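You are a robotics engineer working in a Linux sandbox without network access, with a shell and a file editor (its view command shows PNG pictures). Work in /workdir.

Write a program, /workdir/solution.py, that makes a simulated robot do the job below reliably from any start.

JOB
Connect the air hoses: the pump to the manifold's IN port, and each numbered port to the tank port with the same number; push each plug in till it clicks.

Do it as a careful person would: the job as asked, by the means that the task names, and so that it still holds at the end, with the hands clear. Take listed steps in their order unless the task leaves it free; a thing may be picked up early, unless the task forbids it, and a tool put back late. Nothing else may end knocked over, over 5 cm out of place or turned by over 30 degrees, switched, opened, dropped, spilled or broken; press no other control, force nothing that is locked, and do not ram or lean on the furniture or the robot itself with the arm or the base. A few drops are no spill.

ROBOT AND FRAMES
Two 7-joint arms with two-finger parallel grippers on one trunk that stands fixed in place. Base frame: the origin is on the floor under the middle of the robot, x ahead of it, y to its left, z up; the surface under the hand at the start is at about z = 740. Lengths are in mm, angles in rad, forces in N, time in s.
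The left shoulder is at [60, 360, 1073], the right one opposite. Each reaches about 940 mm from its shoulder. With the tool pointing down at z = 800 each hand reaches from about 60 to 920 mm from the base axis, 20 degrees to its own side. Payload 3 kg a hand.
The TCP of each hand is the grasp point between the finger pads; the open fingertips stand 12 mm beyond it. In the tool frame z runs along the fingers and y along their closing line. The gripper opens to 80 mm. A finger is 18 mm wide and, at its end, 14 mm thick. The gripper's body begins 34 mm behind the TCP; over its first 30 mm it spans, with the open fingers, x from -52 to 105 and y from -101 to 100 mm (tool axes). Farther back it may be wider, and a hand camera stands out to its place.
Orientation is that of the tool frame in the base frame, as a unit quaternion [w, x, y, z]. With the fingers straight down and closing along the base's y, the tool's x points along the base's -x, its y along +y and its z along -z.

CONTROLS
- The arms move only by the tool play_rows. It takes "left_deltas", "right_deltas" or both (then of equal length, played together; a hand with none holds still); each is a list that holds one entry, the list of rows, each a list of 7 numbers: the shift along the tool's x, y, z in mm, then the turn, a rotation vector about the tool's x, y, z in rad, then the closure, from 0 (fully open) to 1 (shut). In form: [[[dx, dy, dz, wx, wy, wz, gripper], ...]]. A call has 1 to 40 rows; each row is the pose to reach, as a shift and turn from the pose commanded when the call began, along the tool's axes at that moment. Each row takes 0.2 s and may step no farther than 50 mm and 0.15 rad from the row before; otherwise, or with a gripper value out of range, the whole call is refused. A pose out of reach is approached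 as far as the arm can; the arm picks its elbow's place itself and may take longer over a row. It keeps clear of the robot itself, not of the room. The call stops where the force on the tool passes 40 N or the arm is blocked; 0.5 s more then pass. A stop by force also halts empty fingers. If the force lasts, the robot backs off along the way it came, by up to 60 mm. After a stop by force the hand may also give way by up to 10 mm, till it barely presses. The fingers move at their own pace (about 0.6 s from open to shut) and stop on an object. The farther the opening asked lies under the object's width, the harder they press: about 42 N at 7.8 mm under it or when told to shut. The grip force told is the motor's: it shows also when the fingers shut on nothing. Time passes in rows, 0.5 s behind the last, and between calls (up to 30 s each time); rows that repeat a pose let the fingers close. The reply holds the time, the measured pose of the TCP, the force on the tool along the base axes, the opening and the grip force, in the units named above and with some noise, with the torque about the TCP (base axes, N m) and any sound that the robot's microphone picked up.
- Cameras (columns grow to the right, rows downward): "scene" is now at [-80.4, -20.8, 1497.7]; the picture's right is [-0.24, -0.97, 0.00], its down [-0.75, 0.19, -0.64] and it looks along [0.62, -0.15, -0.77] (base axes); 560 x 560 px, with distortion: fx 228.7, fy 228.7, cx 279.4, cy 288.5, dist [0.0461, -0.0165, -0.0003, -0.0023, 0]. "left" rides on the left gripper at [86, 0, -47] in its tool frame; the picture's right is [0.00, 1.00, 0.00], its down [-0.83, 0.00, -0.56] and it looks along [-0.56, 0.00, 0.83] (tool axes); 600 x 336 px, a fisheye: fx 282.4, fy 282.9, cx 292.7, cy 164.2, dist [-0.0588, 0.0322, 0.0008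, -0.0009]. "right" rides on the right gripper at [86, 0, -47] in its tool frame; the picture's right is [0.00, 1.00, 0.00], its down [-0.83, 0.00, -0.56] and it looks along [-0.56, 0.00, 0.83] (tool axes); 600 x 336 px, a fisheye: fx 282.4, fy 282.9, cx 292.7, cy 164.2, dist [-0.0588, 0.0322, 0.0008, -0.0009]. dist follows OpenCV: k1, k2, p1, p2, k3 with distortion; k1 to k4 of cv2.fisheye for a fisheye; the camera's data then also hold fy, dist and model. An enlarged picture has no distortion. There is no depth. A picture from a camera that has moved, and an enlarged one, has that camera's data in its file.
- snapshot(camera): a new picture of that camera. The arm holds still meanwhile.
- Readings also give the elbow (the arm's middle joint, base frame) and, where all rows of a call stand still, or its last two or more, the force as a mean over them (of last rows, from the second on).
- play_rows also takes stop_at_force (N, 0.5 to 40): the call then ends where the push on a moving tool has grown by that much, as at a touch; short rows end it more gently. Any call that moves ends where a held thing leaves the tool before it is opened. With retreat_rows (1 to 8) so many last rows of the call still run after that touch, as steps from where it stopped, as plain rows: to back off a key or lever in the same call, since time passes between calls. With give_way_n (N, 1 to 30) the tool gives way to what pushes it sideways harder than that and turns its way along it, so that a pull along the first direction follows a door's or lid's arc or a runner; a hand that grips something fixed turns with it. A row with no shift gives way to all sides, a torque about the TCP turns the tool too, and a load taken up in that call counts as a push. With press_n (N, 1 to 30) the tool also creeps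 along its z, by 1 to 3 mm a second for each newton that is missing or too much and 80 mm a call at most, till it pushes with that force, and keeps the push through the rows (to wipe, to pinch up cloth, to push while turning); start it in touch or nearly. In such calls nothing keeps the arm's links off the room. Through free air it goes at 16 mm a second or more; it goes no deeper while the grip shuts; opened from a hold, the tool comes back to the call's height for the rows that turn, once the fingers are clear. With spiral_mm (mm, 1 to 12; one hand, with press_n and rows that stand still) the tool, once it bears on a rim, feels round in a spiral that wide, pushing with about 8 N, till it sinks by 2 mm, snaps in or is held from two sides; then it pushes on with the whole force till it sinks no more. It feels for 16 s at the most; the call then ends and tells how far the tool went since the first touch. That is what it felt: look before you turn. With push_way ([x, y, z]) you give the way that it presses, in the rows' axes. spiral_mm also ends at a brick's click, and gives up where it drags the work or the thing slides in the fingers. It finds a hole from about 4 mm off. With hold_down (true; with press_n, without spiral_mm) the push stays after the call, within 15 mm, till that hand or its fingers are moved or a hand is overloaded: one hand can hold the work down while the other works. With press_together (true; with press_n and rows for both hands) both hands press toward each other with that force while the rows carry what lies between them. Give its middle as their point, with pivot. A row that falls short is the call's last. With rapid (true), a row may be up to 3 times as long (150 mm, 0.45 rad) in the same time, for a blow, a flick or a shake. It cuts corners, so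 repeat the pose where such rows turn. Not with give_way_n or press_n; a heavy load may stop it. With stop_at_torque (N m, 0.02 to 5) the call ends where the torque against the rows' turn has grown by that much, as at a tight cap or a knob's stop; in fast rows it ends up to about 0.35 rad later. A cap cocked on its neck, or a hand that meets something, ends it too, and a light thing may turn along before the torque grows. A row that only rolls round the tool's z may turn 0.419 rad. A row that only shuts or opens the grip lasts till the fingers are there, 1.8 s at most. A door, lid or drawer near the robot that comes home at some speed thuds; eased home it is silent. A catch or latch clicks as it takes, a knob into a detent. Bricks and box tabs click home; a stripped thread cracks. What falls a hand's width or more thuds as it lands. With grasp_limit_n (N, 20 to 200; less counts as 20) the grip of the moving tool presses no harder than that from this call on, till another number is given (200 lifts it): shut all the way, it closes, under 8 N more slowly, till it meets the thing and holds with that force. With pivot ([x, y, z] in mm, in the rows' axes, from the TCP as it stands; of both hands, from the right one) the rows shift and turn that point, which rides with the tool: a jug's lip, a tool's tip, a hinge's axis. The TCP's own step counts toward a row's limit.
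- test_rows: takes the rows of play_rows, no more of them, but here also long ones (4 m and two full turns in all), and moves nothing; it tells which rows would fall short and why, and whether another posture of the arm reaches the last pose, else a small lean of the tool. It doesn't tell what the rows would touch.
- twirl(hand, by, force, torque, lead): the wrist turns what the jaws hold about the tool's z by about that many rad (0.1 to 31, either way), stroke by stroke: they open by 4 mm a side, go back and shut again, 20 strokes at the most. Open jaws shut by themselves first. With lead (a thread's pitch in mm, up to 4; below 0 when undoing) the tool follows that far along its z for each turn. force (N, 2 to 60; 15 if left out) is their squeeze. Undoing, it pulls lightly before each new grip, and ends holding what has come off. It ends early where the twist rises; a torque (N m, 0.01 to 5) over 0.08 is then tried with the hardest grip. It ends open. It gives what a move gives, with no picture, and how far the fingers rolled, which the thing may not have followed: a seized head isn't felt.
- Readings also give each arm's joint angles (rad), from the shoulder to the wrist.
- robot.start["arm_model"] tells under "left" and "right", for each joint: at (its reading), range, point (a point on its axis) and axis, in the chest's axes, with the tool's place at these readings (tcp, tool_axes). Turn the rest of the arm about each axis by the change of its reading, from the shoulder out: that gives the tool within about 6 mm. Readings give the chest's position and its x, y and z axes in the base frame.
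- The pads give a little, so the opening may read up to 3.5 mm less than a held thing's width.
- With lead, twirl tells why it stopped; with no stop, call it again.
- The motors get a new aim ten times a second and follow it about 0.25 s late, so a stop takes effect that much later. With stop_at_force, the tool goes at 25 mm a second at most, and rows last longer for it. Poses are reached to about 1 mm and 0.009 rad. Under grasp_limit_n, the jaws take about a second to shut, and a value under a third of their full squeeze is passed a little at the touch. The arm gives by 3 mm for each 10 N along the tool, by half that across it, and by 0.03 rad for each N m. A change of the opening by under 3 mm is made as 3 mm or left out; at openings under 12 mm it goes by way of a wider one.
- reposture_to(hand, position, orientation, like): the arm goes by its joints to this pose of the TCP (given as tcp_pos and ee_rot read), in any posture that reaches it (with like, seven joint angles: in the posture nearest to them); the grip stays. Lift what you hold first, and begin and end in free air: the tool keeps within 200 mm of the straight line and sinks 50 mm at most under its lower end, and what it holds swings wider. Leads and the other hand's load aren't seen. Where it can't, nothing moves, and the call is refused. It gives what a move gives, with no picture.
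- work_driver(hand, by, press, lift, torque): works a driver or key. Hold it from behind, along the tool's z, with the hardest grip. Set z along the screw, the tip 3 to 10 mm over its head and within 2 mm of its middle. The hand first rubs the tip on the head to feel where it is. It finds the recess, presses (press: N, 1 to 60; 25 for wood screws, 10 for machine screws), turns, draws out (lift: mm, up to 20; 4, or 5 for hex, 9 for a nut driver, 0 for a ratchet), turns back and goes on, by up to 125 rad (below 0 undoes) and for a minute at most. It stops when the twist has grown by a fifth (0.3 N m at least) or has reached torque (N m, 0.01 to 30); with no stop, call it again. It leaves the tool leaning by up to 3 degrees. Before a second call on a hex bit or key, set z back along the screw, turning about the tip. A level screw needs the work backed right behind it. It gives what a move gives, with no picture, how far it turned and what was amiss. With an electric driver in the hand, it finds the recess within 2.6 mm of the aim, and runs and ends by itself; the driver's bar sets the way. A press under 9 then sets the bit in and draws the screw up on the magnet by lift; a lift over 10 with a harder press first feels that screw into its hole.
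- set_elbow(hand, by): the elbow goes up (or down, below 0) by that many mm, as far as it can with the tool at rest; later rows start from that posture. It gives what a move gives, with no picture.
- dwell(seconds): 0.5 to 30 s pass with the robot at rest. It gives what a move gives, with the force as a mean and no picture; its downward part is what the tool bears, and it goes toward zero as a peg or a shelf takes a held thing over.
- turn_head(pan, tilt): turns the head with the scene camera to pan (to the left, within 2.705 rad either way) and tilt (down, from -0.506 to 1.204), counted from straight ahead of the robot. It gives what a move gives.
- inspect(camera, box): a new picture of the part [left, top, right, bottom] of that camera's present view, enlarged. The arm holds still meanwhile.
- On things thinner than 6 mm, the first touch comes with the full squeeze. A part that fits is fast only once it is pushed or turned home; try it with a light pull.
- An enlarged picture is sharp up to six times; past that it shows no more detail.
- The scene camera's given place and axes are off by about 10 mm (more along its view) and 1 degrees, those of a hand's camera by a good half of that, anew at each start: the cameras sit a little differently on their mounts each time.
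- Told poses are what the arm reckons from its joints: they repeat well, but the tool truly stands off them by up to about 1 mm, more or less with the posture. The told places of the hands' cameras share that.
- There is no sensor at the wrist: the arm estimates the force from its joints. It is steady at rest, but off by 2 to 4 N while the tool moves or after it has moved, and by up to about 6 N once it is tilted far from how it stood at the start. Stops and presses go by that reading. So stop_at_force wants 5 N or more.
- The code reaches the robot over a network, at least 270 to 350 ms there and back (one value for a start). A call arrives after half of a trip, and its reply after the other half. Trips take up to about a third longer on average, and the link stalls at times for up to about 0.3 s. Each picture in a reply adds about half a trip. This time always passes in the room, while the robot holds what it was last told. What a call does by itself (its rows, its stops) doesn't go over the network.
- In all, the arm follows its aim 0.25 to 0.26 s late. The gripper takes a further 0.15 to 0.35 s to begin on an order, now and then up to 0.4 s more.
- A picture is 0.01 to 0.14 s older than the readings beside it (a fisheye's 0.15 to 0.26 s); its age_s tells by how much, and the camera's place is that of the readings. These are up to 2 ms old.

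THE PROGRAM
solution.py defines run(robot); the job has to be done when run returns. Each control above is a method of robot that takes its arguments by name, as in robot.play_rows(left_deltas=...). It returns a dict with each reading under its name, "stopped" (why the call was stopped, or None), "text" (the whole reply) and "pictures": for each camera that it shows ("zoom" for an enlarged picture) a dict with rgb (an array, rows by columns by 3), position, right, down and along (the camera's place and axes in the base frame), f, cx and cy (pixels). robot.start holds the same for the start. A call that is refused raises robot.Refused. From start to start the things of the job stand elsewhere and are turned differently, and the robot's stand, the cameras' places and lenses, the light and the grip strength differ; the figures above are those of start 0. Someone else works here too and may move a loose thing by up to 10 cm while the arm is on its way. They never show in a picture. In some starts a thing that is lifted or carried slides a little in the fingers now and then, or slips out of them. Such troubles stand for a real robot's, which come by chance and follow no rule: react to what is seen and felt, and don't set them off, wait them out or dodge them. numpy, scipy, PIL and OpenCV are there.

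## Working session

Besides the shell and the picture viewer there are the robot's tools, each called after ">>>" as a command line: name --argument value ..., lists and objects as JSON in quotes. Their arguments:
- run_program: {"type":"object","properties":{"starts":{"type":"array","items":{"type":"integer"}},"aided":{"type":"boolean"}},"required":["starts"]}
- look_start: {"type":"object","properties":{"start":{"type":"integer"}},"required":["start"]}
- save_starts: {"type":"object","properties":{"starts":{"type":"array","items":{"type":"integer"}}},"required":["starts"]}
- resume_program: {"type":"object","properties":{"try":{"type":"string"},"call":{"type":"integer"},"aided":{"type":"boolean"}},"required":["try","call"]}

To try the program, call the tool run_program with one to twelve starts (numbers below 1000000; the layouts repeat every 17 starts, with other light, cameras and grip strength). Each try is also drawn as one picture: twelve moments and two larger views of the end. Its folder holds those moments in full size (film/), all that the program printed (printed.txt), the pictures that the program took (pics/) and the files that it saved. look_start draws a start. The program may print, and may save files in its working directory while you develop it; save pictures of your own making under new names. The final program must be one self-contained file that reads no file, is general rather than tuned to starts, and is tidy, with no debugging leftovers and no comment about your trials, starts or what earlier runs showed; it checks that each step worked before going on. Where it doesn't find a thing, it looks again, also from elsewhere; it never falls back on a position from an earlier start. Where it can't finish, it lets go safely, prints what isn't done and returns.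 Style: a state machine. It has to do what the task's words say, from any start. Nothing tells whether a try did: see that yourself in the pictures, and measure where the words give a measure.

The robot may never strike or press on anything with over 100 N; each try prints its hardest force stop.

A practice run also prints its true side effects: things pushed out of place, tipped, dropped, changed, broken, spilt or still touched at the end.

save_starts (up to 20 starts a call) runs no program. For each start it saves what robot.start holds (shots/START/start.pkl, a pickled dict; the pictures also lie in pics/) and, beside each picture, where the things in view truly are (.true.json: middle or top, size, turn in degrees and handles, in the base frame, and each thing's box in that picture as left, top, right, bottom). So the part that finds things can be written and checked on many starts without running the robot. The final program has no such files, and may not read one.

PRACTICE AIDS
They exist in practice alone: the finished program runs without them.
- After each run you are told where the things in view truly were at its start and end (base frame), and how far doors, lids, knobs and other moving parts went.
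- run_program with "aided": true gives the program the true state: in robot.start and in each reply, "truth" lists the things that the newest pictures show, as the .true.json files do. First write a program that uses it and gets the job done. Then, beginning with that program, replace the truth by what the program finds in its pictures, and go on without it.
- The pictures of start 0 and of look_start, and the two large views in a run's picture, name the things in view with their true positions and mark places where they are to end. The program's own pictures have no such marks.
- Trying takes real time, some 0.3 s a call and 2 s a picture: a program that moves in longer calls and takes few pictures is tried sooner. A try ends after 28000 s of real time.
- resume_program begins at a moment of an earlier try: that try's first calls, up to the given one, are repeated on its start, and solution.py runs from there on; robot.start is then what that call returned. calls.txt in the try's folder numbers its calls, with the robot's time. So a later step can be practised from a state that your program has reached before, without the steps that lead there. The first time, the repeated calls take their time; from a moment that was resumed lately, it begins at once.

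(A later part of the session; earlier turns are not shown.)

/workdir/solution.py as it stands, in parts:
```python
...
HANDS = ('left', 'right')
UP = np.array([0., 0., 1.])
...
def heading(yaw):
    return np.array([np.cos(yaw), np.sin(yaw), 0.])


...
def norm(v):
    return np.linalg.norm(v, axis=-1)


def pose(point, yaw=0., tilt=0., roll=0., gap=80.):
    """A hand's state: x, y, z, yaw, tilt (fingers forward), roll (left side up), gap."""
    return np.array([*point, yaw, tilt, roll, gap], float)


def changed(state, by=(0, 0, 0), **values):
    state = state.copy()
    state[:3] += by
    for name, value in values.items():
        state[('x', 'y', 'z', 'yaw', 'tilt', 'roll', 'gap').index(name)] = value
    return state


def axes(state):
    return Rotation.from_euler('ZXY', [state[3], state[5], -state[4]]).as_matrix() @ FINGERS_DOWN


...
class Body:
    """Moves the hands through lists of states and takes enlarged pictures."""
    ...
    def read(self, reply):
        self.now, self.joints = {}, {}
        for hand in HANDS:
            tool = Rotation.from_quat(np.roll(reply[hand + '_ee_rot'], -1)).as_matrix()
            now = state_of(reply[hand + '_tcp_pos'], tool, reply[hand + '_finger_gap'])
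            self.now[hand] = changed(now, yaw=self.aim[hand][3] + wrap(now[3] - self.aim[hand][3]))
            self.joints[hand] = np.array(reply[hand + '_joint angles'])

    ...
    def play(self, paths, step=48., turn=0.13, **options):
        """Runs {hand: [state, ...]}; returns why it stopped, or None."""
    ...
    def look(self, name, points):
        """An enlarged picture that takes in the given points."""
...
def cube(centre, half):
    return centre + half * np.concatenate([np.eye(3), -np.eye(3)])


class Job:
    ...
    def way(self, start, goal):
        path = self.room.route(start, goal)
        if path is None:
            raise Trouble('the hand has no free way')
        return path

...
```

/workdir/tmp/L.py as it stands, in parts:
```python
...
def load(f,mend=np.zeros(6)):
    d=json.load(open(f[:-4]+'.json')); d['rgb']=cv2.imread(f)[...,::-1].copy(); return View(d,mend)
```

```bash
cd /workdir && for r in 010 012 013 014; do echo "=== $r"; cut -c1-190 runs/${r}_start0/printed.txt | tail -28; done
```

```text
=== 010
705.0 [704.9, -222.8, 797.8] F [0.5, 0.6, -0.8] M [-0.29, 0.0, 0.16] [[716.0, -223.0, 787.0]] [([772.0, -223.0, 776.0], -90.0)] []
706.0 [704.9, -222.8, 797.8] F [0.5, 0.6, -0.8] M [-0.29, 0.0, 0.17] [[715.0, -223.0, 787.0]] [([772.0, -223.0, 776.0], -90.0)] []
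707.0 [706.0, -222.6, 797.8] F [0.6, 0.9, -1.0] M [-0.28, 0.01, 0.06] [[716.0, -223.0, 787.0]] [([772.0, -223.0, 776.0], -90.0)] []
708.0 [707.0, -222.9, 797.7] F [-0.9, 1.4, -1.1] M [-0.33, 0.1, 0.08] [[718.0, -223.0, 787.0]] [([772.0, -223.0, 776.0], -90.0)] []
709.0 [707.5, -222.9, 797.7] F [-1.7, 1.6, -1.4] M [-0.29, 0.09, 0.08] [[718.0, -223.0, 787.0]] [([772.0, -223.0, 776.0], -90.0)] []
710.0 [708.0, -223.0, 797.7] F [-2.9, 1.6, -1.3] M [-0.31, 0.07, 0.11] [[719.0, -223.0, 787.0]] [([772.0, -223.0, 776.0], -90.0)] []
711.0 [708.6, -223.3, 797.7] F [-4.1, 0.6, -0.9] M [-0.32, 0.09, 0.01] [[719.0, -223.0, 787.0]] [([772.0, -223.0, 776.0], -90.0)] []
712.0 [709.0, -223.3, 797.8] F [-5.4, 0.3, -0.5] M [-0.3, 0.1, 0.01] [[720.0, -223.0, 787.0]] [([772.0, -223.0, 776.0], -90.0)] []
713.0 [709.8, -222.9, 797.8] F [-6.9, -0.2, -0.1] M [-0.17, 0.09, 0.02] [[720.0, -223.0, 787.0]] [([772.0, -223.0, 776.0], -90.0)] []
714.0 [710.0, -222.8, 797.8] F [-8.3, -0.4, 0.2] M [-0.2, 0.09, 0.0] [[721.0, -223.0, 787.0]] [([773.0, -223.0, 776.0], -90.0)] []
715.0 [710.7, -223.0, 797.7] F [-9.1, -0.3, 0.3] M [-0.2, 0.03, 0.08] [[721.0, -223.0, 787.0]] [([773.0, -223.0, 776.0], -90.0)] []
716.0 [710.9, -223.0, 797.7] F [-11.4, -0.1, 0.7] M [-0.22, 0.04, 0.05] [[722.0, -223.0, 787.0]] [([773.0, -223.0, 776.0], -90.0)] []
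717.0 [711.0, -223.1, 797.7] F [-11.6, 0.0, 0.7] M [-0.23, 0.06, 0.04] [[722.0, -223.0, 787.0]] [([773.0, -223.0, 776.0], -90.0)] []
718.0 [712.4, -223.0, 797.9] F [-12.1, 0.8, 0.6] M [-0.24, 0.02, 0.05] [[723.0, -223.0, 787.0]] [([774.0, -223.0, 776.0], -90.0)] []
719.0 [715.4, -224.1, 797.7] F [-7.9, -0.9, 0.2] M [-0.22, 0.22, -0.08] [[726.0, -224.0, 787.0]] [([777.0, -224.0, 776.0], -88.0)] []
720.0 [715.5, -224.1, 797.7] F [-10.6, -1.1, 0.7] M [-0.22, 0.25, -0.09] [[726.0, -224.0, 787.0]] [([777.0, -224.0, 776.0], -88.0)] []
721.0 [716.1, -223.8, 797.7] F [-10.7, -1.3, 0.3] M [-0.25, 0.14, -0.11] [[727.0, -224.0, 787.0]] [([777.0, -224.0, 776.0], -89.0)] []
722.0 [716.5, -223.8, 797.7] F [-12.5, -1.4, 0.8] M [-0.28, 0.14, -0.1] [[727.0, -224.0, 787.0]] [([778.0, -223.0, 776.0], -89.0)] []
723.0 [717.1, -223.8, 797.4] F [-12.5, -1.8, 1.0] M [-0.3, 0.11, -0.09] [[728.0, -224.0, 787.0]] [([778.0, -223.0, 776.0], -89.0)] []
724.0 [719.9, -222.8, 797.4] F [-7.9, 0.1, -0.7] M [-0.1, 0.1, 0.08] [[731.0, -223.0, 787.0]] [([781.0, -223.0, 776.0], -90.0)] []
=== 012
39.6 right [698.4, 58.9, 797.8] [0.286, -0.002, 0.958, 0.0] F [-0.2, 0.9, -1.6] M [-0.35, -0.08, -0.05] gap 11.4 42.3 stop None []
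703.0 [701.2, 58.8, 798.1] F [-0.3, 0.7, -1.6] M [-0.32, 0.02, 0.07] [[712.0, 59.0, 788.0]] [([781.0, 100.0, 822.0], -90.0)] []
704.0 [702.0, 59.1, 797.7] F [-0.8, 1.1, -1.6] M [-0.27, -0.18, -0.05] [[713.0, 59.0, 787.0]] [([781.0, 100.0, 822.0], -90.0)] []
705.0 [703.0, 59.1, 797.9] F [-0.4, 0.8, -1.8] M [-0.39, -0.1, -0.05] [[714.0, 59.0, 787.0]] [([781.0, 100.0, 822.0], -90.0)] []
706.0 [704.1, 59.2, 798.1] F [-0.5, 0.6, -1.8] M [-0.18, -0.16, 0.03] [[715.0, 59.0, 787.0]] [([781.0, 100.0, 822.0], -90.0)] []
707.0 [704.6, 58.6, 798.3] F [-0.7, 0.5, -1.9] M [-0.15, -0.09, 0.07] [[715.0, 58.0, 788.0]] [([781.0, 100.0, 822.0], -90.0)] []
708.0 [705.8, 58.3, 798.2] F [-2.4, -1.0, -1.0] M [-0.37, -0.11, -0.06] [[717.0, 58.0, 787.0]] [([781.0, 100.0, 822.0], -90.0)] []
709.0 [705.8, 58.3, 798.2] F [-2.9, -0.9, -0.6] M [-0.37, -0.14, -0.04] [[717.0, 58.0, 787.0]] [([781.0, 100.0, 822.0], -90.0)] []
710.0 [706.5, 58.3, 798.1] F [-3.8, -0.9, -0.6] M [-0.35, -0.18, -0.12] [[717.0, 58.0, 787.0]] [([781.0, 100.0, 822.0], -90.0)] []
711.0 [707.0, 58.3, 798.1] F [-5.5, -1.4, -0.1] M [-0.33, -0.14, -0.1] [[718.0, 58.0, 787.0]] [([781.0, 100.0, 822.0], -90.0)] []
712.0 [707.9, 58.3, 798.0] F [-6.5, -1.3, -0.1] M [-0.35, -0.13, -0.14] [[719.0, 58.0, 787.0]] [([781.0, 100.0, 822.0], -90.0)] []
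713.0 [708.5, 58.2, 798.1] F [-8.8, -3.6, 0.7] M [-0.4, -0.13, -0.14] [[719.0, 58.0, 787.0]] [([781.0, 100.0, 822.0], -90.0)] []
714.0 [708.8, 58.2, 798.1] F [-9.6, -3.9, 0.9] M [-0.36, -0.13, -0.11] [[720.0, 58.0, 787.0]] [([781.0, 100.0, 822.0], -90.0)] []
715.0 [709.3, 58.5, 798.3] F [-11.5, -4.1, 1.2] M [-0.33, -0.08, -0.06] [[720.0, 58.0, 787.0]] [([781.0, 100.0, 822.0], -90.0)] []
716.0 [709.5, 58.5, 798.3] F [-12.7, -4.4, 1.5] M [-0.32, -0.06, -0.1] [[720.0, 58.0, 787.0]] [([781.0, 100.0, 822.0], -90.0)] []
717.0 [710.2, 58.5, 798.2] F [-14.2, -4.6, 1.8] M [-0.27, 0.04, -0.12] [[721.0, 58.0, 787.0]] [([781.0, 100.0, 822.0], -90.0)] []
718.0 [710.3, 58.5, 798.3] F [-14.6, -4.5, 0.6] M [-0.28, 0.07, -0.12] [[721.0, 58.0, 787.0]] [([782.0, 100.0, 822.0], -90.0)] []
719.0 [710.7, 58.5, 798.1] F [-16.7, -4.8, 1.1] M [-0.36, 0.04, -0.17] [[721.0, 58.0, 787.0]] [([782.0, 100.0, 822.0], -90.0)] []
720.0 [711.2, 58.5, 798.1] F [-18.4, -4.9, 1.2] M [-0.4, 0.07, -0.2] [[722.0, 58.0, 787.0]] [([782.0, 100.0, 822.0], -90.0)] []
721.0 [711.2, 58.6, 797.9] F [-19.5, -5.3, 1.3] M [-0.38, 0.09, -0.19] [[722.0, 58.0, 787.0]] [([782.0, 100.0, 822.0], -90.0)] []
722.0 [714.2, 58.7, 797.9] F [-16.1, -6.1, 0.2] M [-0.34, -0.06, -0.15] [[725.0, 58.0, 787.0]] [([782.0, 100.0, 822.0], -90.0)] ['heard: snap']
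723.0 [715.3, 58.5, 797.8] F [-16.4, -5.5, 0.1] M [-0.28, -0.11, -0.13] [[726.0, 58.0, 787.0]] [([782.0, 100.0, 822.0], -90.0)] []
724.0 [715.6, 58.6, 797.8] F [-17.5, -5.8, 0.4] M [-0.28, -0.07, -0.09] [[726.0, 58.0, 787.0]] [([782.0, 100.0, 822.0], -90.0)] []
725.0 [715.7, 58.6, 797.8] F [-20.9, -6.4, 1.1] M [-0.27, -0.07, -0.05] [[726.0, 58.0, 787.0]] [([782.0, 100.0, 822.0], -90.0)] []
726.0 [715.9, 58.6, 797.7] F [-20.7, -6.3, 1.0] M [-0.26, -0.07, -0.06] [[727.0, 58.0, 787.0]] [([782.0, 100.0, 822.0], -90.0)] []
727.0 [716.1, 58.7, 797.5] F [-24.3, -8.0, 1.6] M [-0.32, -0.07, -0.08] [[727.0, 58.0, 787.0]] [([782.0, 100.0, 822.0], -90.0)] []
728.0 [716.5, 58.4, 797.9] F [-27.0, -8.2, 2.5] M [-0.29, -0.02, -0.05] [[727.0, 58.0, 787.0]] [([783.0, 100.0, 822.0], -90.0)] []
729.0 [716.8, 58.4, 797.7] F [-29.3, -8.2, 3.0] M [-0.32, 0.09, -0.01] [[727.0, 58.0, 787.0]] [([783.0, 100.0, 822.0], -90.0)] []
=== 013
twist
[710.4, -222.8, 798.0] F [-8.7, -0.5, 0.3] M [-0.15, 0.09, 0.05] [[721.0, -223.0, 787.0]] [([773.0, -223.0, 776.0], -90.0)] []
[712.0, -222.8, 797.7] F [-3.2, 0.1, -1.3] M [-0.2, 0.14, 0.11] [[722.0, -223.0, 787.0]] [([773.0, -223.0, 776.0], -90.0)] []
[712.1, -222.8, 797.7] F [-6.2, -0.2, -0.4] M [-0.21, 0.14, 0.07] [[723.0, -223.0, 787.0]] [([773.0, -223.0, 776.0], -90.0)] []
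[712.7, -222.9, 797.1] F [-3.7, 0.2, -1.6] M [-0.16, 0.06, 0.1] [[723.0, -223.0, 787.0]] [([773.0, -223.0, 776.0], -90.0)] []
[712.8, -222.9, 797.2] F [-5.9, -0.2, -2.2] M [-0.18, 0.05, 0.1] [[723.0, -223.0, 787.0]] [([773.0, -223.0, 776.0], -90.0)] []
[714.2, -222.9, 797.3] F [-3.9, 0.8, -2.8] M [-0.32, 0.07, 0.12] [[725.0, -223.0, 787.0]] [([773.0, -223.0, 776.0], -90.0)] []
yaw
[714.8, -223.2, 797.2] F [-3.3, 0.9, -1.5] M [-0.23, 0.09, 0.12] [[725.0, -223.0, 787.0]] [([774.0, -223.0, 776.0], -90.0)] []
[715.0, -223.2, 797.7] F [-3.5, 1.2, -4.0] M [-0.29, 0.17, -0.16] [[725.0, -223.0, 787.0]] [([774.0, -223.0, 776.0], -90.0)] []
=== 014
46.2 715.0 [711.7, -222.7, 797.0] F [-6.6, 0.4, -2.6] M [-0.24, -0.02, 0.06] [[722.0, -223.0, 787.0]] [([773.0, -223.0, 776.0], -90.0)] []
48.6 716.0 [712.8, -223.1, 797.3] F [-4.6, 1.4, -1.8] M [-0.17, 0.07, -0.03] [[723.0, -223.0, 787.0]] [([773.0, -223.0, 776.0], -90.0)] []
51.0 717.0 [713.4, -223.0, 796.8] F [-5.6, -0.8, -2.2] M [-0.09, 0.27, 0.06] [[723.0, -223.0, 786.0]] [([773.0, -223.0, 776.0], -90.0)] []
53.5 718.0 [714.1, -223.4, 796.6] F [-6.1, -0.6, -3.1] M [-0.28, 0.12, -0.02] [[724.0, -224.0, 786.0]] [([773.0, -223.0, 776.0], -90.0)] []
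55.9 719.0 [715.4, -223.5, 796.6] F [-7.0, -0.1, -1.4] M [-0.18, 0.08, 0.08] [[725.0, -224.0, 786.0]] [([774.0, -223.0, 776.0], -90.0)] []
58.3 720.0 [716.3, -223.5, 796.4] F [-6.6, 0.4, -2.0] M [-0.24, 0.1, 0.14] [[726.0, -224.0, 786.0]] [([774.0, -223.0, 776.0], -89.0)] []
60.7 721.0 [717.4, -223.5, 796.6] F [-6.0, -0.7, -2.1] M [-0.23, 0.22, 0.03] [[726.0, -224.0, 786.0]] [([774.0, -223.0, 776.0], -89.0)] []
63.1 722.0 [718.7, -223.9, 796.9] F [-6.8, -0.2, -3.6] M [-0.22, -0.15, -0.04] [[727.0, -224.0, 786.0]] [([774.0, -224.0, 776.0], -89.0)] ['heard: snap']
65.5 723.0 [719.5, -223.8, 796.8] F [-7.0, 1.5, -2.2] M [-0.27, 0.03, 0.04] [[728.0, -224.0, 786.0]] [([775.0, -224.0, 776.0], -89.0)] []
```

```bash
cd /workdir && for d in runs/02[0-9]_* runs/03[0-4]_*; do echo "=== $d $(wc -l < $d/calls.txt) calls: $(grep -hE '^TWIST|TWIST *=' $d/solution.py | tr '\n' ';' | cut -c1-120)"; done; for f in tmp/x[1-7].py; do echo "=== $f"; head -30 $f | cut -c1-190; done | head -150
```

```text
=== runs/020_start0 24 calls: TWIST = 0.26;
=== runs/021_start0 38 calls: TWIST = 0.26;
=== runs/022_start0 120 calls: TWIST = 0.26;
=== runs/023_start0 129 calls: TWIST = 0.26;
=== runs/024_start0 149 calls: TWIST = 0.26;
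=== runs/025_start0 163 calls: TWIST = 0.26;
=== runs/026_start0 103 calls: TWIST = 0.26;
=== runs/027_start0 30 calls: TWIST = 0.26;
=== runs/027_start3 23859 calls: TWIST = 0.26;
=== runs/027_start7 131 calls: TWIST = 0.26;
=== runs/028_start0 29 calls: TWIST = 0.26;
=== runs/028_start3 29 calls: TWIST = 0.26;
=== runs/028_start7 29 calls: TWIST = 0.26;
=== runs/029_start0 147 calls: TWIST = 0.26;
=== runs/029_start3 143 calls: TWIST = 0.26;
=== runs/029_start7 141 calls: TWIST = 0.26;
=== runs/030_start0 106 calls: TWIST = 0.26;
=== runs/031_start0 87 calls: TWIST = 0.26;
=== runs/032_start0 102 calls: TWIST = 0.26;
=== runs/033_start0 113 calls: TWIST = 0.26;
=== runs/034_start10 273 calls: TWIST = 0.11;
=== runs/034_start3 281 calls: TWIST = 0.11;
=== tmp/x1.py

np.set_printoptions(precision=1, suppress=True, linewidth=250)
def run(robot):
    if 'pictures' not in robot.start or 'right' not in robot.start['pictures']:
        robot.start['pictures']={c:robot.snapshot(camera=c)['pictures'][c] for c in ('left','right','scene')}
    b=Body(robot); b.aim['right'][6]=0
    b.mend['right']=np.r_[7,7.4,3.8,np.radians([-.4,-.7,.1])]
    nose=np.array([-20.93,0,24.95]); P=np.array([736.45,-267.27,787.+DZ]); yaw=0.0054; U,V=heading(yaw),across(yaw)
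    def at(p,roll=0):
        s=pose(p,yaw,0.58,roll,0); return changed(s,-axes(s)@nose)
    def dev():
        v=b.look('right',cube(P-V*44,20)); r=rings_on_face(v,P-V*44,yaw,15,15)
        return r[0]-(P-V*44) if r else None
    def held():
        now=b.now['right']; g=now[:3]+axes(now)@nose-34*U
        return find_barrel(b.look('right',cube(g,10)),g,U)[0]-g
    b.play({'right':[at(P-8*U+UP*(10)),at(P-3*U-DZ*UP)]},step=20)
    for _ in range(2): b.play({'right':[changed(b.aim['right'],0.8*(at(P-3*U-DZ*UP)[:3]-b.now['right'][:3]))]*2})
    off=b.aim['right'][:3]-at(P-3*U-DZ*UP)[:3]; print('off',off,b.force['right'],dev(),held())
    rest=b.force['right']@U; depth=-3.; re=REGRIP
    for k in range(40):
        step=1.5 if depth<2 else FEED
        sw=(0.5,1,0.5,0,-0.5,-1,-0.5,0)
        z=-DZ*UP*(depth<2)
        b.play({'right':[at(P+U*(depth+step*(i+1)/8)+off+z,AMP*s) for i,s in enumerate(sw)]},turn=0.149)
        depth+=step; now=b.now['right']; miss=now[:3]+axes(now)@nose-P
        d=dev() if depth>3 and (k%EVERY==0 or b.heard) else None
        if depth<3 or d is not None: print(round(depth,1),miss,b.force['right'],d,held(),now[6],b.heard)
        if b.heard or miss[0]>13: break
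        if re and depth>=re:
=== tmp/x2.py

np.set_printoptions(precision=1, suppress=True, linewidth=250)
def run(robot):
    if 'pictures' not in robot.start or 'right' not in robot.start['pictures']:
        robot.start['pictures']={c:robot.snapshot(camera=c)['pictures'][c] for c in ('left','right','scene')}
    b=Body(robot); b.aim['right'][6]=0
    nose=np.array([-20.93,0,24.95]); P=np.array([736.45,-267.27,787.]); yaw=0.0054; U,V=heading(yaw),across(yaw)
    def at(p,roll=0):
        s=pose(p,yaw,0.58,roll,0); return changed(s,-axes(s)@nose)
    def tr():
        now=b.now['right']
        return [(t['centre'],t['tilt'],t['foot_top_z']) for t in b.reply['truth'] if t['name']=='hose plug' and norm(t['centre']-now[:3])<30]+[t['centre'][0] for t in b.reply['truth'] if 'ma
    b.play({'right':[at(P-8*U+UP*(10)),at(P-3*U)]},step=20); robot.snapshot(camera='right')
    for dy,dz in ((0,0),(0,-1.5),(0,-3),(0,1.5),(1.5,-1),(-1.5,-1),(0,3),(0,-4.5)):
        Q=P+V*dy+UP*dz
        b.play({'right':[at(Q-3*U)]*2})
        for _ in range(2): b.play({'right':[changed(b.aim['right'],0.8*(at(Q-3*U)[:3]-b.now['right'][:3]))]*2})
        s=b.aim['right'].copy(); print((dy,dz),tr(),b.force['right'],end='\n      ')
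        for d in (0,2,4,6):
            b.play({'right':[changed(s,U*(3+d))]*3},step=1); now=b.now['right']
            print(d,now[:3]+axes(now)@nose-P,b.force['right'],end=' | ')
        print(tr())
        b.play({'right':[s]},step=2)
=== tmp/x3.py

np.set_printoptions(precision=1, suppress=True, linewidth=250)
def run(robot):
    b=Body(robot)
    b.play({'left':[pose((450,400,1050))]})
    def plug(near):
        return min([t for t in b.reply['truth'] if t['name']=='hose plug'],key=lambda t:norm(np.array(t['centre'])-near))
    yaw=-np.pi/2; U=heading(yaw); c=np.array([536.,-396,751])
    for tilt,clear,spot in ((0.58,1.5,-10.5),(0.58,0,-10.5),(0.58,-1.5,-10.5),(0.58,0,-7),(0.3,0,-5),(0,0,-2)):
        s=pose(c+U*spot,yaw,tilt,gap=24); s[2]=800
        b.play({'right':[s]}); robot.snapshot(camera='right'); b.play({'right':[s]})
        c=np.array(plug(c)['centre']); s[:2]=(c+U*spot)[:2]; s[2]=770
        b.play({'right':[s]*2}); b.play({'right':[changed(s,z=750)]},step=1.5,stop_at_force=5)
        z=b.now['right'][2]; s[2]=z+clear
        b.play({'right':[s]*2}); b.play({'right':[changed(s,gap=0)]*3})
        n=b.now['right']; nose=(np.r_[(c+20*U)[:2],751.5]-n[:3])@axes(n)
        s=changed(s,z=800,gap=0); b.play({'right':[s]*2})
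        print((tilt,clear,spot),'touch',z,'closed',n[2],n[6],'below',b.now['right'][2]-np.mean(plug(c)['foot_top_z']),plug(c)['tilt'],end='\n     ')
        t=changed(s,tilt=tilt-0.6); t[2]=0; t[2]=745+2.5-(axes(t)@nose)[2]
        b.play({'right':[changed(t,12*UP),changed(t,3*UP),changed(t,3*UP)]},step=10); f0=b.force['right'][2]
        for d in (0,1,2,3,4,5,6):
            b.play({'right':[changed(t,-d*UP)]*3},step=1)
            print(d,round(b.now['right'][2]-t[2],1),round(b.force['right'][2]-f0,1),plug(c)['tilt'],end=' | ')
        print()
        b.play({'right':[changed(t,15*UP),s,changed(s,z=z+4),changed(s,z=z+4,gap=24),changed(s,gap=24)]},step=15)
=== tmp/x4.py

class X(Dbg):
    k=-1
    def crowded(self): return None
    def survey(self):
        if self.k<0:
            super().survey(); self.h=list(self.hoses)
        else: self.park()
        self.k+=1
        m,p,tr,tl=self.room.devices
        plan=PLAN(self.h,m.ports,p.ports,tr.ports,tl.ports)
        if self.k>=len(plan): return None
        self.plug,self.port,self.var=plan[self.k]
        if self.plug is None:
            c=np.array(self.robot.snapshot(camera='scene')['truth'] and self.mate_at)
        if self.room.side(self.plug.centre)>0:
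            views=self.scene_views((300,-300),(800,300)); top=TopView(views,(300,-300),(720,250),self.room.ground)
            self.plug=min(top.plugs(),key=lambda q:norm(q.centre-self.plug.centre))
        return self.pick
    def recover(self):
        return self.release
    def dev(self):
        return [t['centre'][:2] + [t['yaw']] for t in self.body.reply.get('truth', []) if 'hose' not in t['name'] and 'mat' not in t['name'] and norm(np.array(t['centre'][:2]) - self.port.de
    def push(self):
        port, body = self.port, self.body
        feed,down,amp,rows,limit=self.var; self.say('VAR',self.var)
        way = heading(port.device.yaw)
        self.move({'right': [self.nose_at(port.along(-12) + 22 * UP), self.nose_at(port.along(-8))]}, step=20)
        self.settle(self.nose_at(port.along(-3)))
        self.held_view('aligned')
=== tmp/x5.py

MOST_TROUBLES, MOST_STEPS = 4, 40
class X(Dbg):
    k=-1
    def crowded(self): return None
    def survey(self):
        if self.k<0:
            super().survey(); self.h=list(self.hoses)
        else: self.park()
        self.k+=1
        m,p,tr,tl=self.room.devices
        plan=PLAN(self.h,m.ports,p.ports,tr.ports,tl.ports)
        if self.k>=len(plan): return None
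        self.plug,self.port,self.var=plan[self.k]
        return self.pick
    def recover(self):
        return self.release if self.room and self.links else None
    def dev(self):
        return [t['centre'][:2] + [t['yaw']] for t in self.body.reply.get('truth', []) if 'hose' not in t['name'] and 'mat' not in t['name'] and norm(np.array(t['centre'][:2]) - self.port.de
    def state(self,*a):
        body=self.body; now = body.now['right']
        miss = now[:3] + axes(now) @ self.nose - self.port.point
        pl=[(*t['centre'],t['tilt']) for t in body.reply.get('truth', []) if t['name']=='hose plug' and norm(t['centre']-now[:3])<30]
        self.say('  ',*a,miss,np.degrees(now[3:6]),body.force['right'],self.dev(),pl,body.heard)
        return miss
    def push(self):
        port, body = self.port, self.body
        pre,feed,amp,rows=self.var; self.say('VAR',self.var,port.point)
        way = heading(port.device.yaw)
        self.move({'right': [self.nose_at(port.along(-12) + 22 * UP), self.nose_at(port.along(-8))]}, step=20)
=== tmp/x6.py

def run(robot):
    b=Body(robot); f=open('log.txt','w')
    def say(*a): print(*a,file=f,flush=True)
    b.play({h:[REST[h]] for h in HANDS})
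    nose=(np.array([30.5,0,-10.])@axes(pose((0,0,0),0,0.58)))
```

```bash
cd /workdir && cat tmp/x6.py tmp/x7.py | cut -c1-220; for r in 031 032 033; do echo "=== $r"; tail -8 runs/${r}_start0/solution.py | cut -c1-200; cut -c1-170 runs/${r}_start0/log.txt | tail -50; done
```

```text
def run(robot):
    b=Body(robot); f=open('log.txt','w')
    def say(*a): print(*a,file=f,flush=True)
    b.play({h:[REST[h]] for h in HANDS})
    nose=(np.array([30.5,0,-10.])@axes(pose((0,0,0),0,0.58)))
    def at(p,roll):
        s=pose(p,0,0.58,roll,gap=20); return changed(s,-axes(s)@nose)
    def test(p,amp,rows,lean=0):
        b.play({'right':[at(p,lean)]*2}); say(' amp',amp,rows,lean,np.array(b.reply['right_joint angles']).round(2).tolist(),b.reply['right_elbow'])
        sw=2/np.pi*np.arcsin(np.sin(2*np.pi*np.arange(1,2*rows+1)/rows))
        out=[]
        for part in (sw[:rows],sw[:rows//4],sw[rows//4:rows//2],sw[rows//2:3*rows//4],sw[3*rows//4:]):
            b.play({'right':[at(p,lean+amp*s) for s in part]},turn=0.149)
            n=b.now['right']; out+=[n[:3]+axes(n)@nose-p,b.force['right']]
        say('     ',*out[::2]); say('    F',*out[1::2],np.array(b.reply['right_joint angles']).round(2).tolist())
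    for y in (-492,-408,-300):
        p=np.array([690.,y,800.]); say('y',y)
        b.play({'right':[changed(at(p,0),60*UP)]})
        test(p,0.12,8)
        test(p,0.12,8,0.2); test(p,0.12,8,-0.2)
        b.play({'right':[at(p,0)]})
        r=robot.set_elbow(hand='right',by=-100); b.read(r); say('elbow down',r['text'][:150].replace('\n',' '))
        test(p,0.12,8); test(p,0.2,12)
        b.play({'right':[changed(at(p,0),60*UP),REST['right']]})
        b.reposture('right',REST['right'],REST_JOINTS['right'])
JOINTS=FREE=LIKE=0
exec(PAR)

def run(robot):
    robot.start['pictures']={c:robot.snapshot(camera=c)['pictures'][c] for c in HANDS}
    b=Body(robot); f=open('log.txt','w')
    def say(*a): print(*a,file=f,flush=True)
    way=heading(YAW); nose=np.array(NOSE_T); port=np.array(PORT)
    def at(p,roll=0,yaw=0):
        s=pose(p,YAW+yaw,0.58,roll,gap=0); return changed(s,-axes(s)@nose)
    b.aim['right'][6]=0
    b.look('right',cube(port,80))
    def state(*a):
        now=b.now['right']; miss=now[:3]+axes(now)@nose-port
        T=b.reply.get('truth',[])
        dev=[t['centre'][:2]+[t['yaw']] for t in T if 'hose' not in t['name'] and 'mat' not in t['name'] and norm(np.array(t['centre'][:2])-port[:2]-45*way[:2])<100]
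        pl=[(*t['centre'],t['tilt']) for t in T if t['name']=='hose plug' and norm(t['centre']-now[:3])<30]
        say('  ',b.reply['t'],*np.round(a,1),miss,b.force['right'],dev,pl,b.heard,np.array(b.reply['right_joint angles']).round(2).tolist() if JOINTS else ''); return miss
    b.heard=''; state(0)
    def free():
        sw=np.sin(2*np.pi*np.arange(1,ROWS+1)/ROWS)
        for part in (sw,sw,sw[:ROWS//4],sw[ROWS//4:ROWS//2],sw[ROWS//2:3*ROWS//4],sw[3*ROWS//4:]):
            b.play({'right':[at(port-12*way,AMP*s) for s in part]},turn=0.149); state(part[-1])
    if FREE:
        b.play({'right':[at(port-12*way)]}); free()
    if LIKE:
        b.play({'right':[at(port-60*way+20*UP)]})
        b.reposture('right',at(port-60*way+20*UP),LIKE); state(0)
        b.play({'right':[at(port-12*way)]})
        if FREE: free()
    b.play({'right':[at(port-3*way)]*2}); off=(port-3*way)-(b.now['right'][:3]+axes(b.now['right'])@nose); off*=0.7
    depth=PRE
    b.play({'right':[at(port+depth*way+off)]},step=1.5); state(depth)
    sw=np.sin(2*np.pi*np.arange(1,ROWS*CYC+1)/ROWS)
    for k in range(12):
        b.play({'right':[at(port+(depth+FEED*(i+1)/len(sw))*way+off,AMP*s) for i,s in enumerate(sw)]},turn=0.149); depth+=FEED
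        miss=state(depth)
        off[2]-=GAIN*miss[2]
        if 'snap' in b.heard or miss@way>18: break
=== 031
    depth=PRE
    b.play({'right':[at(port+depth*way+off)]},step=1.5); state(depth)
    sw=np.sin(2*np.pi*np.arange(1,ROWS*CYC+1)/ROWS)
    for k in range(12):
        b.play({'right':[at(port+(depth+FEED*(i+1)/len(sw))*way+off,AMP*s) for i,s in enumerate(sw)]},turn=0.149); depth+=FEED
        miss=state(depth)
        off[2]-=GAIN*miss[2]
        if 'snap' in b.heard or miss@way>18: break
=== 032
    depth=PRE
    b.play({'right':[at(port+depth*way+off)]},step=1.5); state(depth)
    sw=np.sin(2*np.pi*np.arange(1,ROWS*CYC+1)/ROWS)
    for k in range(12):
        b.play({'right':[at(port+(depth+FEED*(i+1)/len(sw))*way+off,AMP*s) for i,s in enumerate(sw)]},turn=0.149); depth+=FEED
        miss=state(depth)
        off[2]-=GAIN*miss[2]
        if 'snap' in b.heard or miss@way>18: break
   216.7 0 [-2.9 -0.  -0.8] [-0.2  0.5 -2. ] [[785.0, -450.0, -90.0]] [(717.0, -493.0, 786.0, 90)] 
   221.7 7 [3.4 0.1 0.3] [-9.6  1.6  0. ] [[785.0, -450.0, -90.0]] [(724.0, -492.0, 787.0, 89)] 
   225.7 8.5 [ 5.6 -0.1 -3. ] [-3.5  0.3 -3.9] [[786.0, -450.0, -89.0]] [(726.0, -493.0, 785.0, 96)] 
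   230.1 10.0 [ 8.1 -1.7 -0.4] [-2.6 -2.1 -5.7] [[787.0, -451.0, -88.0]] [(728.0, -495.0, 786.0, 93)] 
   234.1 11.5 [ 9.7 -2.   1. ] [-4.3 -3.2 -3.7] [[788.0, -451.0, -87.0]] [(729.0, -495.0, 787.0, 90)] 
   238.2 13.0 [10.4 -3.1 -1.3] [-3.6 -2.7 -4.6] [[788.0, -451.0, -87.0]] [(730.0, -496.0, 785.0, 95)] 
   242.2 14.5 [11.7 -3.4 -0.5] [-6.4 -4.7 -3.5] [[788.0, -452.0, -86.0]] [(730.0, -496.0, 786.0, 95)] 
   246.3 16.0 [12.6 -3.7 -0.6] [-5.6 -1.3 -4.6] [[789.0, -452.0, -86.0]] [(731.0, -496.0, 785.0, 96)] 
   250.3 17.5 [14.3 -4.3  0. ] [-5.7 -3.8 -3.6] [[790.0, -452.0, -86.0]] [(732.0, -496.0, 785.0, 95)] 
   254.3 19.0 [15.4 -4.   0.1] [-6.8 -1.9 -3.1] [[790.0, -451.0, -85.0]] [(732.0, -496.0, 785.0, 95)] 
   258.3 20.5 [16.7 -4.   0.1] [-6.9 -2.1 -3.1] [[791.0, -451.0, -85.0]] [(734.0, -496.0, 785.0, 96)] 
   262.3 22.0 [18.3 -4.4  0.3] [-5.6 -3.7 -5.1] [[792.0, -451.0, -85.0]] [(735.0, -497.0, 785.0, 96)] 
=== 033
    depth=PRE
    b.play({'right':[at(port+depth*way+off)]},step=1.5); state(depth)
    sw=np.sin(2*np.pi*np.arange(1,ROWS*CYC+1)/ROWS)
    for k in range(12):
        b.play({'right':[at(port+(depth+FEED*(i+1)/len(sw))*way+off,AMP*s) for i,s in enumerate(sw)]},turn=0.149); depth+=FEED
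        miss=state(depth)
        off[2]-=GAIN*miss[2]
        if 'snap' in b.heard or miss@way>18: break
   216.7 0 [-2.9 -0.  -0.8] [-0.2  0.5 -2. ] [[785.0, -450.0, -90.0]] [(717.0, -493.0, 786.0, 90)]  [-0.42, 0.77, 0.03, 1.9, -1.29, -0.21, 0.93]
   221.9 -0.0 [-11.8  -0.6   0.2] [ 0.   0.6 -0.4] [[785.0, -450.0, -90.0]] [(709.0, -493.0, 787.0, 91)]  [-0.64, 0.79, 0.27, 1.83, -1.79, -0.08, 1.31]
   224.4 -0.0 [-11.9  -0.1  -0.1] [-0.2  1.5 -0.4] [[785.0, -450.0, -90.0]] [(708.0, -492.0, 787.0, 90)]  [-0.69, 0.8, 0.32, 1.85, -1.76, -0.04, 1.25]
   225.8 1.0 [-12.3  -0.7   0.2] [ 1.   0.3 -1. ] [[785.0, -450.0, -90.0]] [(708.0, -493.0, 787.0, 91)]  [-0.8, 0.83, 0.41, 1.92, -1.41, -0.09, 0.87]
   227.1 0.0 [-12.6   0.5   0.4] [ 0.4 -0.9 -2.7] [[785.0, -450.0, -90.0]] [(708.0, -492.0, 787.0, 91)]  [-0.61, 0.78, 0.23, 1.83, -1.8, -0.11, 1.34]
   228.3 -1.0 [-11.9  -0.7   0.7] [-0.9 -0.1 -1.5] [[785.0, -450.0, -90.0]] [(708.0, -493.0, 788.0, 90)]  [-0.61, 0.76, 0.28, 1.84, -1.92, 0.03, 1.4]
   229.5 -0.0 [-11.7  -0.2   0.6] [ 0.5  0.1 -1.1] [[785.0, -450.0, -90.0]] [(709.0, -493.0, 788.0, 90)]  [-0.6, 0.78, 0.22, 1.84, -1.74, -0.11, 1.27]
   235.2 0 [-59.9  -0.9  20. ] [ 0.4  1.2 -0.9] [[785.0, -450.0, -90.0]] [(660.0, -493.0, 807.0, 90)]  [-0.69, 0.63, 0.51, 2.3, 0.36, -0.3, -0.74]
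   239.0 -0.0 [-11.5   0.1   0.3] [-0.1  1.6 -1.3] [[785.0, -450.0, -90.0]] [(709.0, -492.0, 787.0, 91)]  [-0.55, 0.74, 0.4, 2.11, 0.37, -0.24, -0.71]
   241.4 -0.0 [-12.1   0.2   0. ] [-0.6  0.5 -1.4] [[785.0, -450.0, -90.0]] [(708.0, -492.0, 787.0, 90)]  [-0.54, 0.73, 0.39, 2.11, 0.35, -0.24, -0.69]
   242.7 1.0 [-11.6   0.2  -0. ] [-0.9  0.3 -1.9] [[785.0, -450.0, -90.0]] [(708.0, -492.0, 787.0, 90)]  [-0.7, 0.77, 0.53, 2.1, 0.3, -0.18, -0.69]
   244.0 0.0 [-12.3   0.5  -0.1] [ 0.4  1.1 -2.1] [[785.0, -450.0, -90.0]] [(708.0, -492.0, 787.0, 90)]  [-0.53, 0.73, 0.38, 2.11, 0.34, -0.24, -0.68]
   245.3 -1.0 [-11.8  -0.5   0.1] [-0.3  0.8 -2. ] [[785.0, -450.0, -90.0]] [(709.0, -493.0, 787.0, 90)]  [-0.35, 0.71, 0.23, 2.11, 0.4, -0.28, -0.69]
   246.6 -0.0 [-12.4  -0.4   0.4] [-0.1  1.4 -1.8] [[785.0, -450.0, -90.0]] [(708.0, -493.0, 788.0, 90)]  [-0.54, 0.73, 0.38, 2.12, 0.34, -0.24, -0.67]
   250.1 7 [3.5 0.3 0.2] [-7.9  1.3  0.3] [[785.0, -450.0, -90.0]] [(724.0, -492.0, 787.0, 89)]  [-0.49, 0.74, 0.34, 2.06, 0.35, -0.2, -0.66]
   254.1 8.2 [ 5.1 -0.1 -0.4] [-9.   1.7 -0.3] [[785.0, -450.0, -90.0]] [(725.0, -492.0, 787.0, 91)]  [-0.48, 0.75, 0.33, 2.05, 0.31, -0.2, -0.63]
   258.1 9.4 [ 6.6  0.2 -0.8] [-8.2  2.3 -2.6] [[785.0, -450.0, -89.0]] [(727.0, -492.0, 787.0, 91)]  [-0.48, 0.75, 0.32, 2.05, 0.28, -0.2, -0.6]
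   262.1 10.6 [ 8.8  0.1 -0.5] [-5.8 -0.2 -1.7] [[785.0, -450.0, -89.0]] [(728.0, -492.0, 786.0, 93)]  [-0.47, 0.75, 0.31, 2.04, 0.26, -0.2, -0.57]
   266.1 11.8 [ 9.6 -0.  -0.7] [-7.2 -1.2 -0.6] [[786.0, -450.0, -89.0]] [(728.0, -492.0, 786.0, 93)]  [-0.47, 0.75, 0.31, 2.04, 0.23, -0.19, -0.54]
   270.1 13.0 [10.3 -0.  -0.8] [-6.8  2.3  0.8] [[786.0, -450.0, -89.0]] [(729.0, -492.0, 786.0, 93)] heard: snap [-0.46, 0.75, 0.29, 2.04, 0.2, -0.18, -0.52]cut: runs/031_start0/log.txt: No such file or directory
```

```bash
cd /workdir && ls shots | head -30 | tr '\n' ' '; cat > tmp/x8.py <<'EOF'

class Bench:
    def __init__(s, robot, nose, yaw=None, depth=-3):
        st = robot.start
        st['pictures'] = {c: robot.snapshot(camera=c)['pictures'][c] for c in HANDS}
        if 'arm_model' not in st: st['arm_model'] = pickle.load(open('/workdir/shots/0/start.pkl', 'rb'))['arm_model']
        s.f = open('log.txt', 'w'); s.r = st; s.robot = robot
        fn = robot.play_rows
        def g(**k):
            s.r = fn(**k); return s.r
        robot.play_rows = g
        s.b = b = Body(robot); b.aim['right'][6] = 0
        now = b.now['right']; s.yaw, s.tilt = now[3], now[4]; s.way = heading(s.yaw)
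        s.nose = (Rotation.from_euler('z', 0).apply(nose)) @ axes(now)
        s.port = now[:3] + axes(now) @ s.nose - depth * s.way
        b.look('right', cube(s.port + 20 * UP, 70)); s.off = np.zeros(3); s.depth = depth
        s.go(depth); s.state('begin')
    def say(s, *a): print(*a, file=s.f, flush=True); print(*a)
    def at(s, d, roll=0, yaw=0, tilt=0):
        p = pose(s.port + d * s.way + s.off, s.yaw + yaw, s.tilt + tilt, roll, gap=0); return changed(p, -axes(p) @ s.nose)
    def go(s, d, step=1.5, hold=1):
        s.b.play({'right': [s.at(d)] * hold}, step=step); s.depth = d
    def twist(s, d, amp=0.11, rows=8, cycles=2):
        n = int(rows * cycles); d0 = s.depth
        s.b.play({'right': [s.at(d0 + (d - d0) * i / n, amp * np.sin(2 * np.pi * i / rows)) for i in range(1, n + 1)]}, turn=0.149); s.depth = d
    def state(s, *a):
        now = s.b.now['right']; s.miss = now[:3] + axes(now) @ s.nose - s.port
        T = s.r.get('truth', [])
        dev = [t for t in T if 'hose' not in t['name'] and 'mat' not in t['name'] and 'bin' not in t['name']]
        dev = min(dev, key=lambda t: norm(np.array(t['centre'][:2]) - s.port[:2] - 45 * s.way[:2] - HINT), default=None)
        pl = min([t for t in T if t['name'] == 'hose plug'], key=lambda t: norm(t['centre'] - now[:3]), default=None)
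        i = lambda v: [int(x) for x in v]
        s.say(*a, round(s.depth, 1), s.miss, 'F', np.array(s.r['right_wrist_force']), dev and i(dev['centre'][:2] + [dev['yaw']]), pl and i(pl['centre'] + [pl['tilt']]), s.b.joints['right'][4:6], s.b.heard)
        return 'snap' in s.b.heard
HINT = np.zeros(2)
def run(robot):
    plan(Bench(robot, np.array(NOSE_T)))
EOF
cat > tmp/ex.sh <<'EOF'
cd /workdir; (cat src/[a-z]_*.py; cat tmp/x8.py; cat tmp/plan.py) > solution.py; python3 -c "import ast;ast.parse(open('solution.py').read())"
EOF
cat > tmp/plan.py <<'EOF'
NOSE_T = (32.2, 1.4, -9.2)
def plan(s):
    for d in (0, 2, 4, 6, 8, 10, 12):
        s.go(d, 1, 2); s.state('push')
    for d in (9, 6, 4, 2):
        s.go(d, 1, 2); s.state('pull')
    for k in range(4):
        s.go(7); s.state('push')
        for d in (9, 11, 13):
            s.twist(d, cycles=1)
            if s.state('twist'): return
        s.go(2); s.state('pull')
EOF
bash tmp/ex.sh
```

```text
0 1 10 11 12 13 14 15 16 2 3 4 5 6 7 8 9 
```

>>> resume_program --try "038_start38" --call 545 --aided true

```text
start 38: the program ran to its end; ended at 1369 s after 35 calls; force stops 0; side effects: air hose a is still touched; picture: runs/039_start38/film.png
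truly, at the start (base frame, mm): green air hose middle [688.0, -142.0, 748.0]; hose plug middle [684.0, 128.0, 751.0], turned -163.0 degrees; hose plug middle [691.0, -411.0, 752.0], turned -32.0 degrees; green air hose middle [651.0, -242.0, 748.0]; hose plug middle [647.0, 27.0, 751.0], turned -163.0 degrees; hose plug middle [655.0, -511.0, 752.0], turned -32.0 degrees; green air hose middle [612.0, -143.0, 748.0]; hose plug middle [608.0, 127.0, 751.0], turned -163.0 degrees; hose plug middle [615.0, -412.0, 751.0], turned -8.0 degrees; green air hose middle [575.0, -243.0, 748.0]; hose plug middle [571.0, 26.0, 751.0], turned -156.0 degrees; hose plug middle [579.0, -512.0, 751.0], turned -9.0 degrees; green air hose middle [536.0, -144.0, 748.0]; hose plug middle [532.0, 126.0, 751.0], turned -154.0 degrees; hose plug middle [539.0, -413.0, 751.0], turned -9.0 degrees; blue and yellow twin tank middle [787.0, -465.0, 822.0], turned -89.0 degrees
truly, at the end (base frame, mm): green air hose middle [652.0, -82.0, 763.0]; hose plug middle [732.0, 124.0, 787.0], turned -82.0 degrees; hose plug middle [756.0, -282.0, 787.0], turned -102.0 degrees; green air hose middle [624.0, -374.0, 764.0]; hose plug middle [758.0, -240.0, 786.0], turned 79.0 degrees; green air hose middle [617.0, -80.0, 763.0]; hose plug middle [733.0, 41.0, 786.0], turned 45.0 degrees; hose plug middle [760.0, -195.0, 786.0], turned 102.0 degrees; green air hose middle [610.0, -377.0, 764.0]; hose plug middle [753.0, -327.0, 786.0], turned -82.0 degrees; green air hose middle [610.0, -123.0, 766.0]; hose plug middle [727.0, -61.0, 787.0], turned 82.0 degrees; hose plug middle [764.0, -152.0, 787.0], turned 98.0 degrees; air pump middle [797.0, -59.0, 779.0], turned -88.0 degrees; grey rubber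 mat middle [684.0, -193.0, 742.0], turned -89.0 degrees; green and red twin tank middle [790.0, 84.0, 822.0], turned -89.0 degrees
 [-8.3 -3.  -0.2] [790, -59, -88] [728, -61, 787, 89] [ 0. -0.] 
push 8 [ 5.9  0.6 -0.3] F [-7.8 -0.9 -0.7] [792, -59, -88] [730, -60, 787, 89] [0. 0.] 
push 10 [ 7.   0.5 -0.6] F [-8.4 -1.1  0. ] [793, -59, -88] [732, -61, 787, 90] [0. 0.] 
push 12 [ 8.8  0.6 -0.7] F [-8.4 -0.9  0.3] [795, -59, -88] [733, -61, 787, 90] [0. 0.] 
pull 9 [ 9.   0.6 -0.7] F [-0.6 -0.6 -0.7] [795, -59, -88] [734, -61, 787, 90] [0. 0.] 
pull 6 [ 7.3  0.4 -0.6] F [ 3.6  1.3 -0.6] [794, -59, -88] [732, -61, 787, 90] [ 0. -0.] 
pull 4 [ 4.   0.5 -0.7] F [ 2.9 -0.1 -0.6] [794, -59, -88] [729, -61, 787, 90] [ 0. -0.] 
pull 2 [ 2.5  0.5 -1. ] F [ 3.2 -0.4 -0.1] [794, -59, -88] [727, -61, 787, 90] [ 0. -0.] 
push 7 [ 6.3 -0.3 -0.7] F [-2.3 -1.1  0.3] [794, -59, -88] [731, -61, 787, 90] [0. 0.] 
twist 9 [ 7.5 -0.1 -0.6] F [-4.  -0.1  0.3] [795, -59, -88] [732, -61, 787, 90] [0. 0.] 
twist 11 [ 8.6  0.2 -0.8] F [-5.7  0.5  0.3] [795, -59, -88] [733, -61, 787, 90] [0.1 0. ] 
twist 13 [11.  -0.2 -1.7] F [-2.7  1.5 -3. ] [796, -59, -88] [736, -61, 786, 92] [0.1 0. ] 
pull 2 [ 1.9 -0.3 -0.4] F [ 3.3  0.6 -1.4] [796, -60, -87] [726, -61, 787, 90] [ 0.1 -0. ] 
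push 7 [ 6.4  0.3 -0.4] F [-0.6 -1.3 -0.2] [796, -59, -88] [731, -61, 787, 90] [0.1 0. ] 
twist 9 [ 8.3  0.2 -0.6] F [-2.8 -1.7 -0.6] [796, -59, -88] [733, -61, 787, 90] [0.1 0. ] 
twist 11 [ 9.3  0.  -0.5] F [-4.   0.9 -1.1] [796, -59, -88] [734, -61, 787, 90] [0.1 0. ] 
twist 13 [11.   0.4 -0.7] F [-4.8 -0.7  1.7] [796, -59, -88] [736, -61, 787, 91] [0.1 0. ] 
pull 2 [ 1.9 -0.5 -0.5] F [3.  0.6 0.2] [796, -59, -88] [726, -61, 787, 90] [ 0.1 -0. ] 
push 7 [ 7.  -0.  -0.3] F [-0.9 -0.2 -1. ] [796, -59, -88] [732, -61, 787, 90] [0.1 0. ] 
twist 9 [ 8.4  0.2 -0.5] F [-2.3  0.7 -2.3] [796, -59, -88] [733, -61, 787, 90] [0.1 0. ] 
twist 11 [ 9.9  0.3 -0.3] F [-5.  -1.2 -0.3] [796, -59, -88] [734, -61, 787, 90] [0.1 0. ] 
twist 13 [11.2  0.2 -0.8] F [-4.1  0.2 -0.5] [797, -59, -88] [736, -61, 787, 91] [0.1 0. ] 
pull 2 [ 2.6 -0.9 -0.4] F [4.5 2.  1. ] [796, -59, -88] [727, -62, 787, 91] [ 0.1 -0. ] 
push 7 [6.9 0.2 0.3] F [2.4 1.8 0.6] [796, -59, -88] [731, -61, 787, 89] [ 0.1 -0. ] 
twist 9 [ 8.6  0.  -0.1] F [-2.9 -0.6 -1.6] [796, -59, -88] [733, -61, 787, 90] [0.1 0. ] 
twist 11 [10.2 -0.  -0.4] F [-2.3 -0.5  0.2] [796, -59, -88] [735, -61, 787, 90] [0.1 0. ] 
twist 13 [11.  -0.  -0.5] F [-6.1  1.5  1. ] [797, -59, -88] [735, -61, 787, 91] [0.1 0. ] 
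pull 2 [2.4 0.  0.4] F [ 2.5 -0.6 -0.8] [797, -59, -88] [727, -61, 788, 91] [ 0.1 -0. ]
```

```bash
cd /workdir && head -8 runs/039_start38/log.txt
```

```text
begin -3 [-3. -0.  0.] F [ 1.4  0.6 -0.4] [790, -59, -88] [722, -61, 788, 91] [ 0. -0.] 
push 0 [-0.3  0.1 -0.2] F [ 1.  -1.  -1.3] [790, -59, -88] [725, -61, 787, 90] [ 0. -0.] 
push 2 [ 0.7 -0.  -0.1] F [-1.2 -1.4 -0.6] [790, -59, -88] [725, -61, 787, 90] [ 0. -0.] 
push 4 [2.  0.1 0. ] F [-5.1 -2.2 -0.6] [790, -59, -88] [727, -61, 787, 90] [ 0. -0.] 
push 6 [ 3.1  0.4 -0.1] F [-8.3 -3.  -0.2] [790, -59, -88] [728, -61, 787, 89] [ 0. -0.] 
push 8 [ 5.9  0.6 -0.3] F [-7.8 -0.9 -0.7] [792, -59, -88] [730, -60, 787, 89] [0. 0.] 
push 10 [ 7.   0.5 -0.6] F [-8.4 -1.1  0. ] [793, -59, -88] [732, -61, 787, 90] [0. 0.] 
push 12 [ 8.8  0.6 -0.7] F [-8.4 -0.9  0.3] [795, -59, -88] [733, -61, 787, 90] [0. 0.] 
```

```bash
cd /workdir && cat > tmp/plan.py <<'EOF'
NOSE_T = (32.2, 1.4, -9.2)
def plan(s):
    s.go(3); s.state('push')
    for d in np.arange(4.5, 26, 1.5):
        s.twist(d, cycles=1)
        if s.state('twist'): return
EOF
sed -i 's/def say(s, \*a): print(\*a, file=s.f, flush=True); print(\*a)/def say(s, *a): print(*a, file=s.f, flush=True)/' tmp/x8.py; bash tmp/ex.sh
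```

```text
(no output)
```

>>> resume_program --try "038_start38" --call 545 --aided true

```text
start 38: the program ran to its end; ended at 1344 s after 20 calls; force stops 0; side effects: air hose a is still touched; picture: runs/040_start38/film.png
truly, at the start (base frame, mm): green air hose middle [688.0, -142.0, 748.0]; hose plug middle [684.0, 128.0, 751.0], turned -163.0 degrees; hose plug middle [691.0, -411.0, 752.0], turned -32.0 degrees; green air hose middle [651.0, -242.0, 748.0]; hose plug middle [647.0, 27.0, 751.0], turned -163.0 degrees; hose plug middle [655.0, -511.0, 752.0], turned -32.0 degrees; green air hose middle [612.0, -143.0, 748.0]; hose plug middle [608.0, 127.0, 751.0], turned -163.0 degrees; hose plug middle [615.0, -412.0, 751.0], turned -8.0 degrees; green air hose middle [575.0, -243.0, 748.0]; hose plug middle [571.0, 26.0, 751.0], turned -156.0 degrees; hose plug middle [579.0, -512.0, 751.0], turned -9.0 degrees; green air hose middle [536.0, -144.0, 748.0]; hose plug middle [532.0, 126.0, 751.0], turned -154.0 degrees; hose plug middle [539.0, -413.0, 751.0], turned -9.0 degrees; blue and yellow twin tank middle [787.0, -465.0, 822.0], turned -89.0 degrees
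truly, at the end (base frame, mm): green air hose middle [653.0, -81.0, 763.0]; hose plug middle [732.0, 124.0, 787.0], turned -82.0 degrees; hose plug middle [756.0, -282.0, 787.0], turned -102.0 degrees; green air hose middle [624.0, -374.0, 764.0]; hose plug middle [758.0, -240.0, 786.0], turned 79.0 degrees; green air hose middle [617.0, -80.0, 763.0]; hose plug middle [733.0, 41.0, 786.0], turned 44.0 degrees; hose plug middle [760.0, -195.0, 786.0], turned 102.0 degrees; green air hose middle [610.0, -377.0, 764.0]; green air hose middle [619.0, -121.0, 766.0]; hose plug middle [748.0, -61.0, 787.0], turned 76.0 degrees; hose plug middle [764.0, -152.0, 786.0], turned 99.0 degrees; air pump middle [806.0, -59.0, 779.0], turned -88.0 degrees; grey rubber mat middle [684.0, -193.0, 742.0], turned -89.0 degrees; green and red twin tank middle [790.0, 84.0, 822.0], turned -89.0 degrees; air manifold middle [805.0, -242.0, 776.0], turned -93.0 degrees
```

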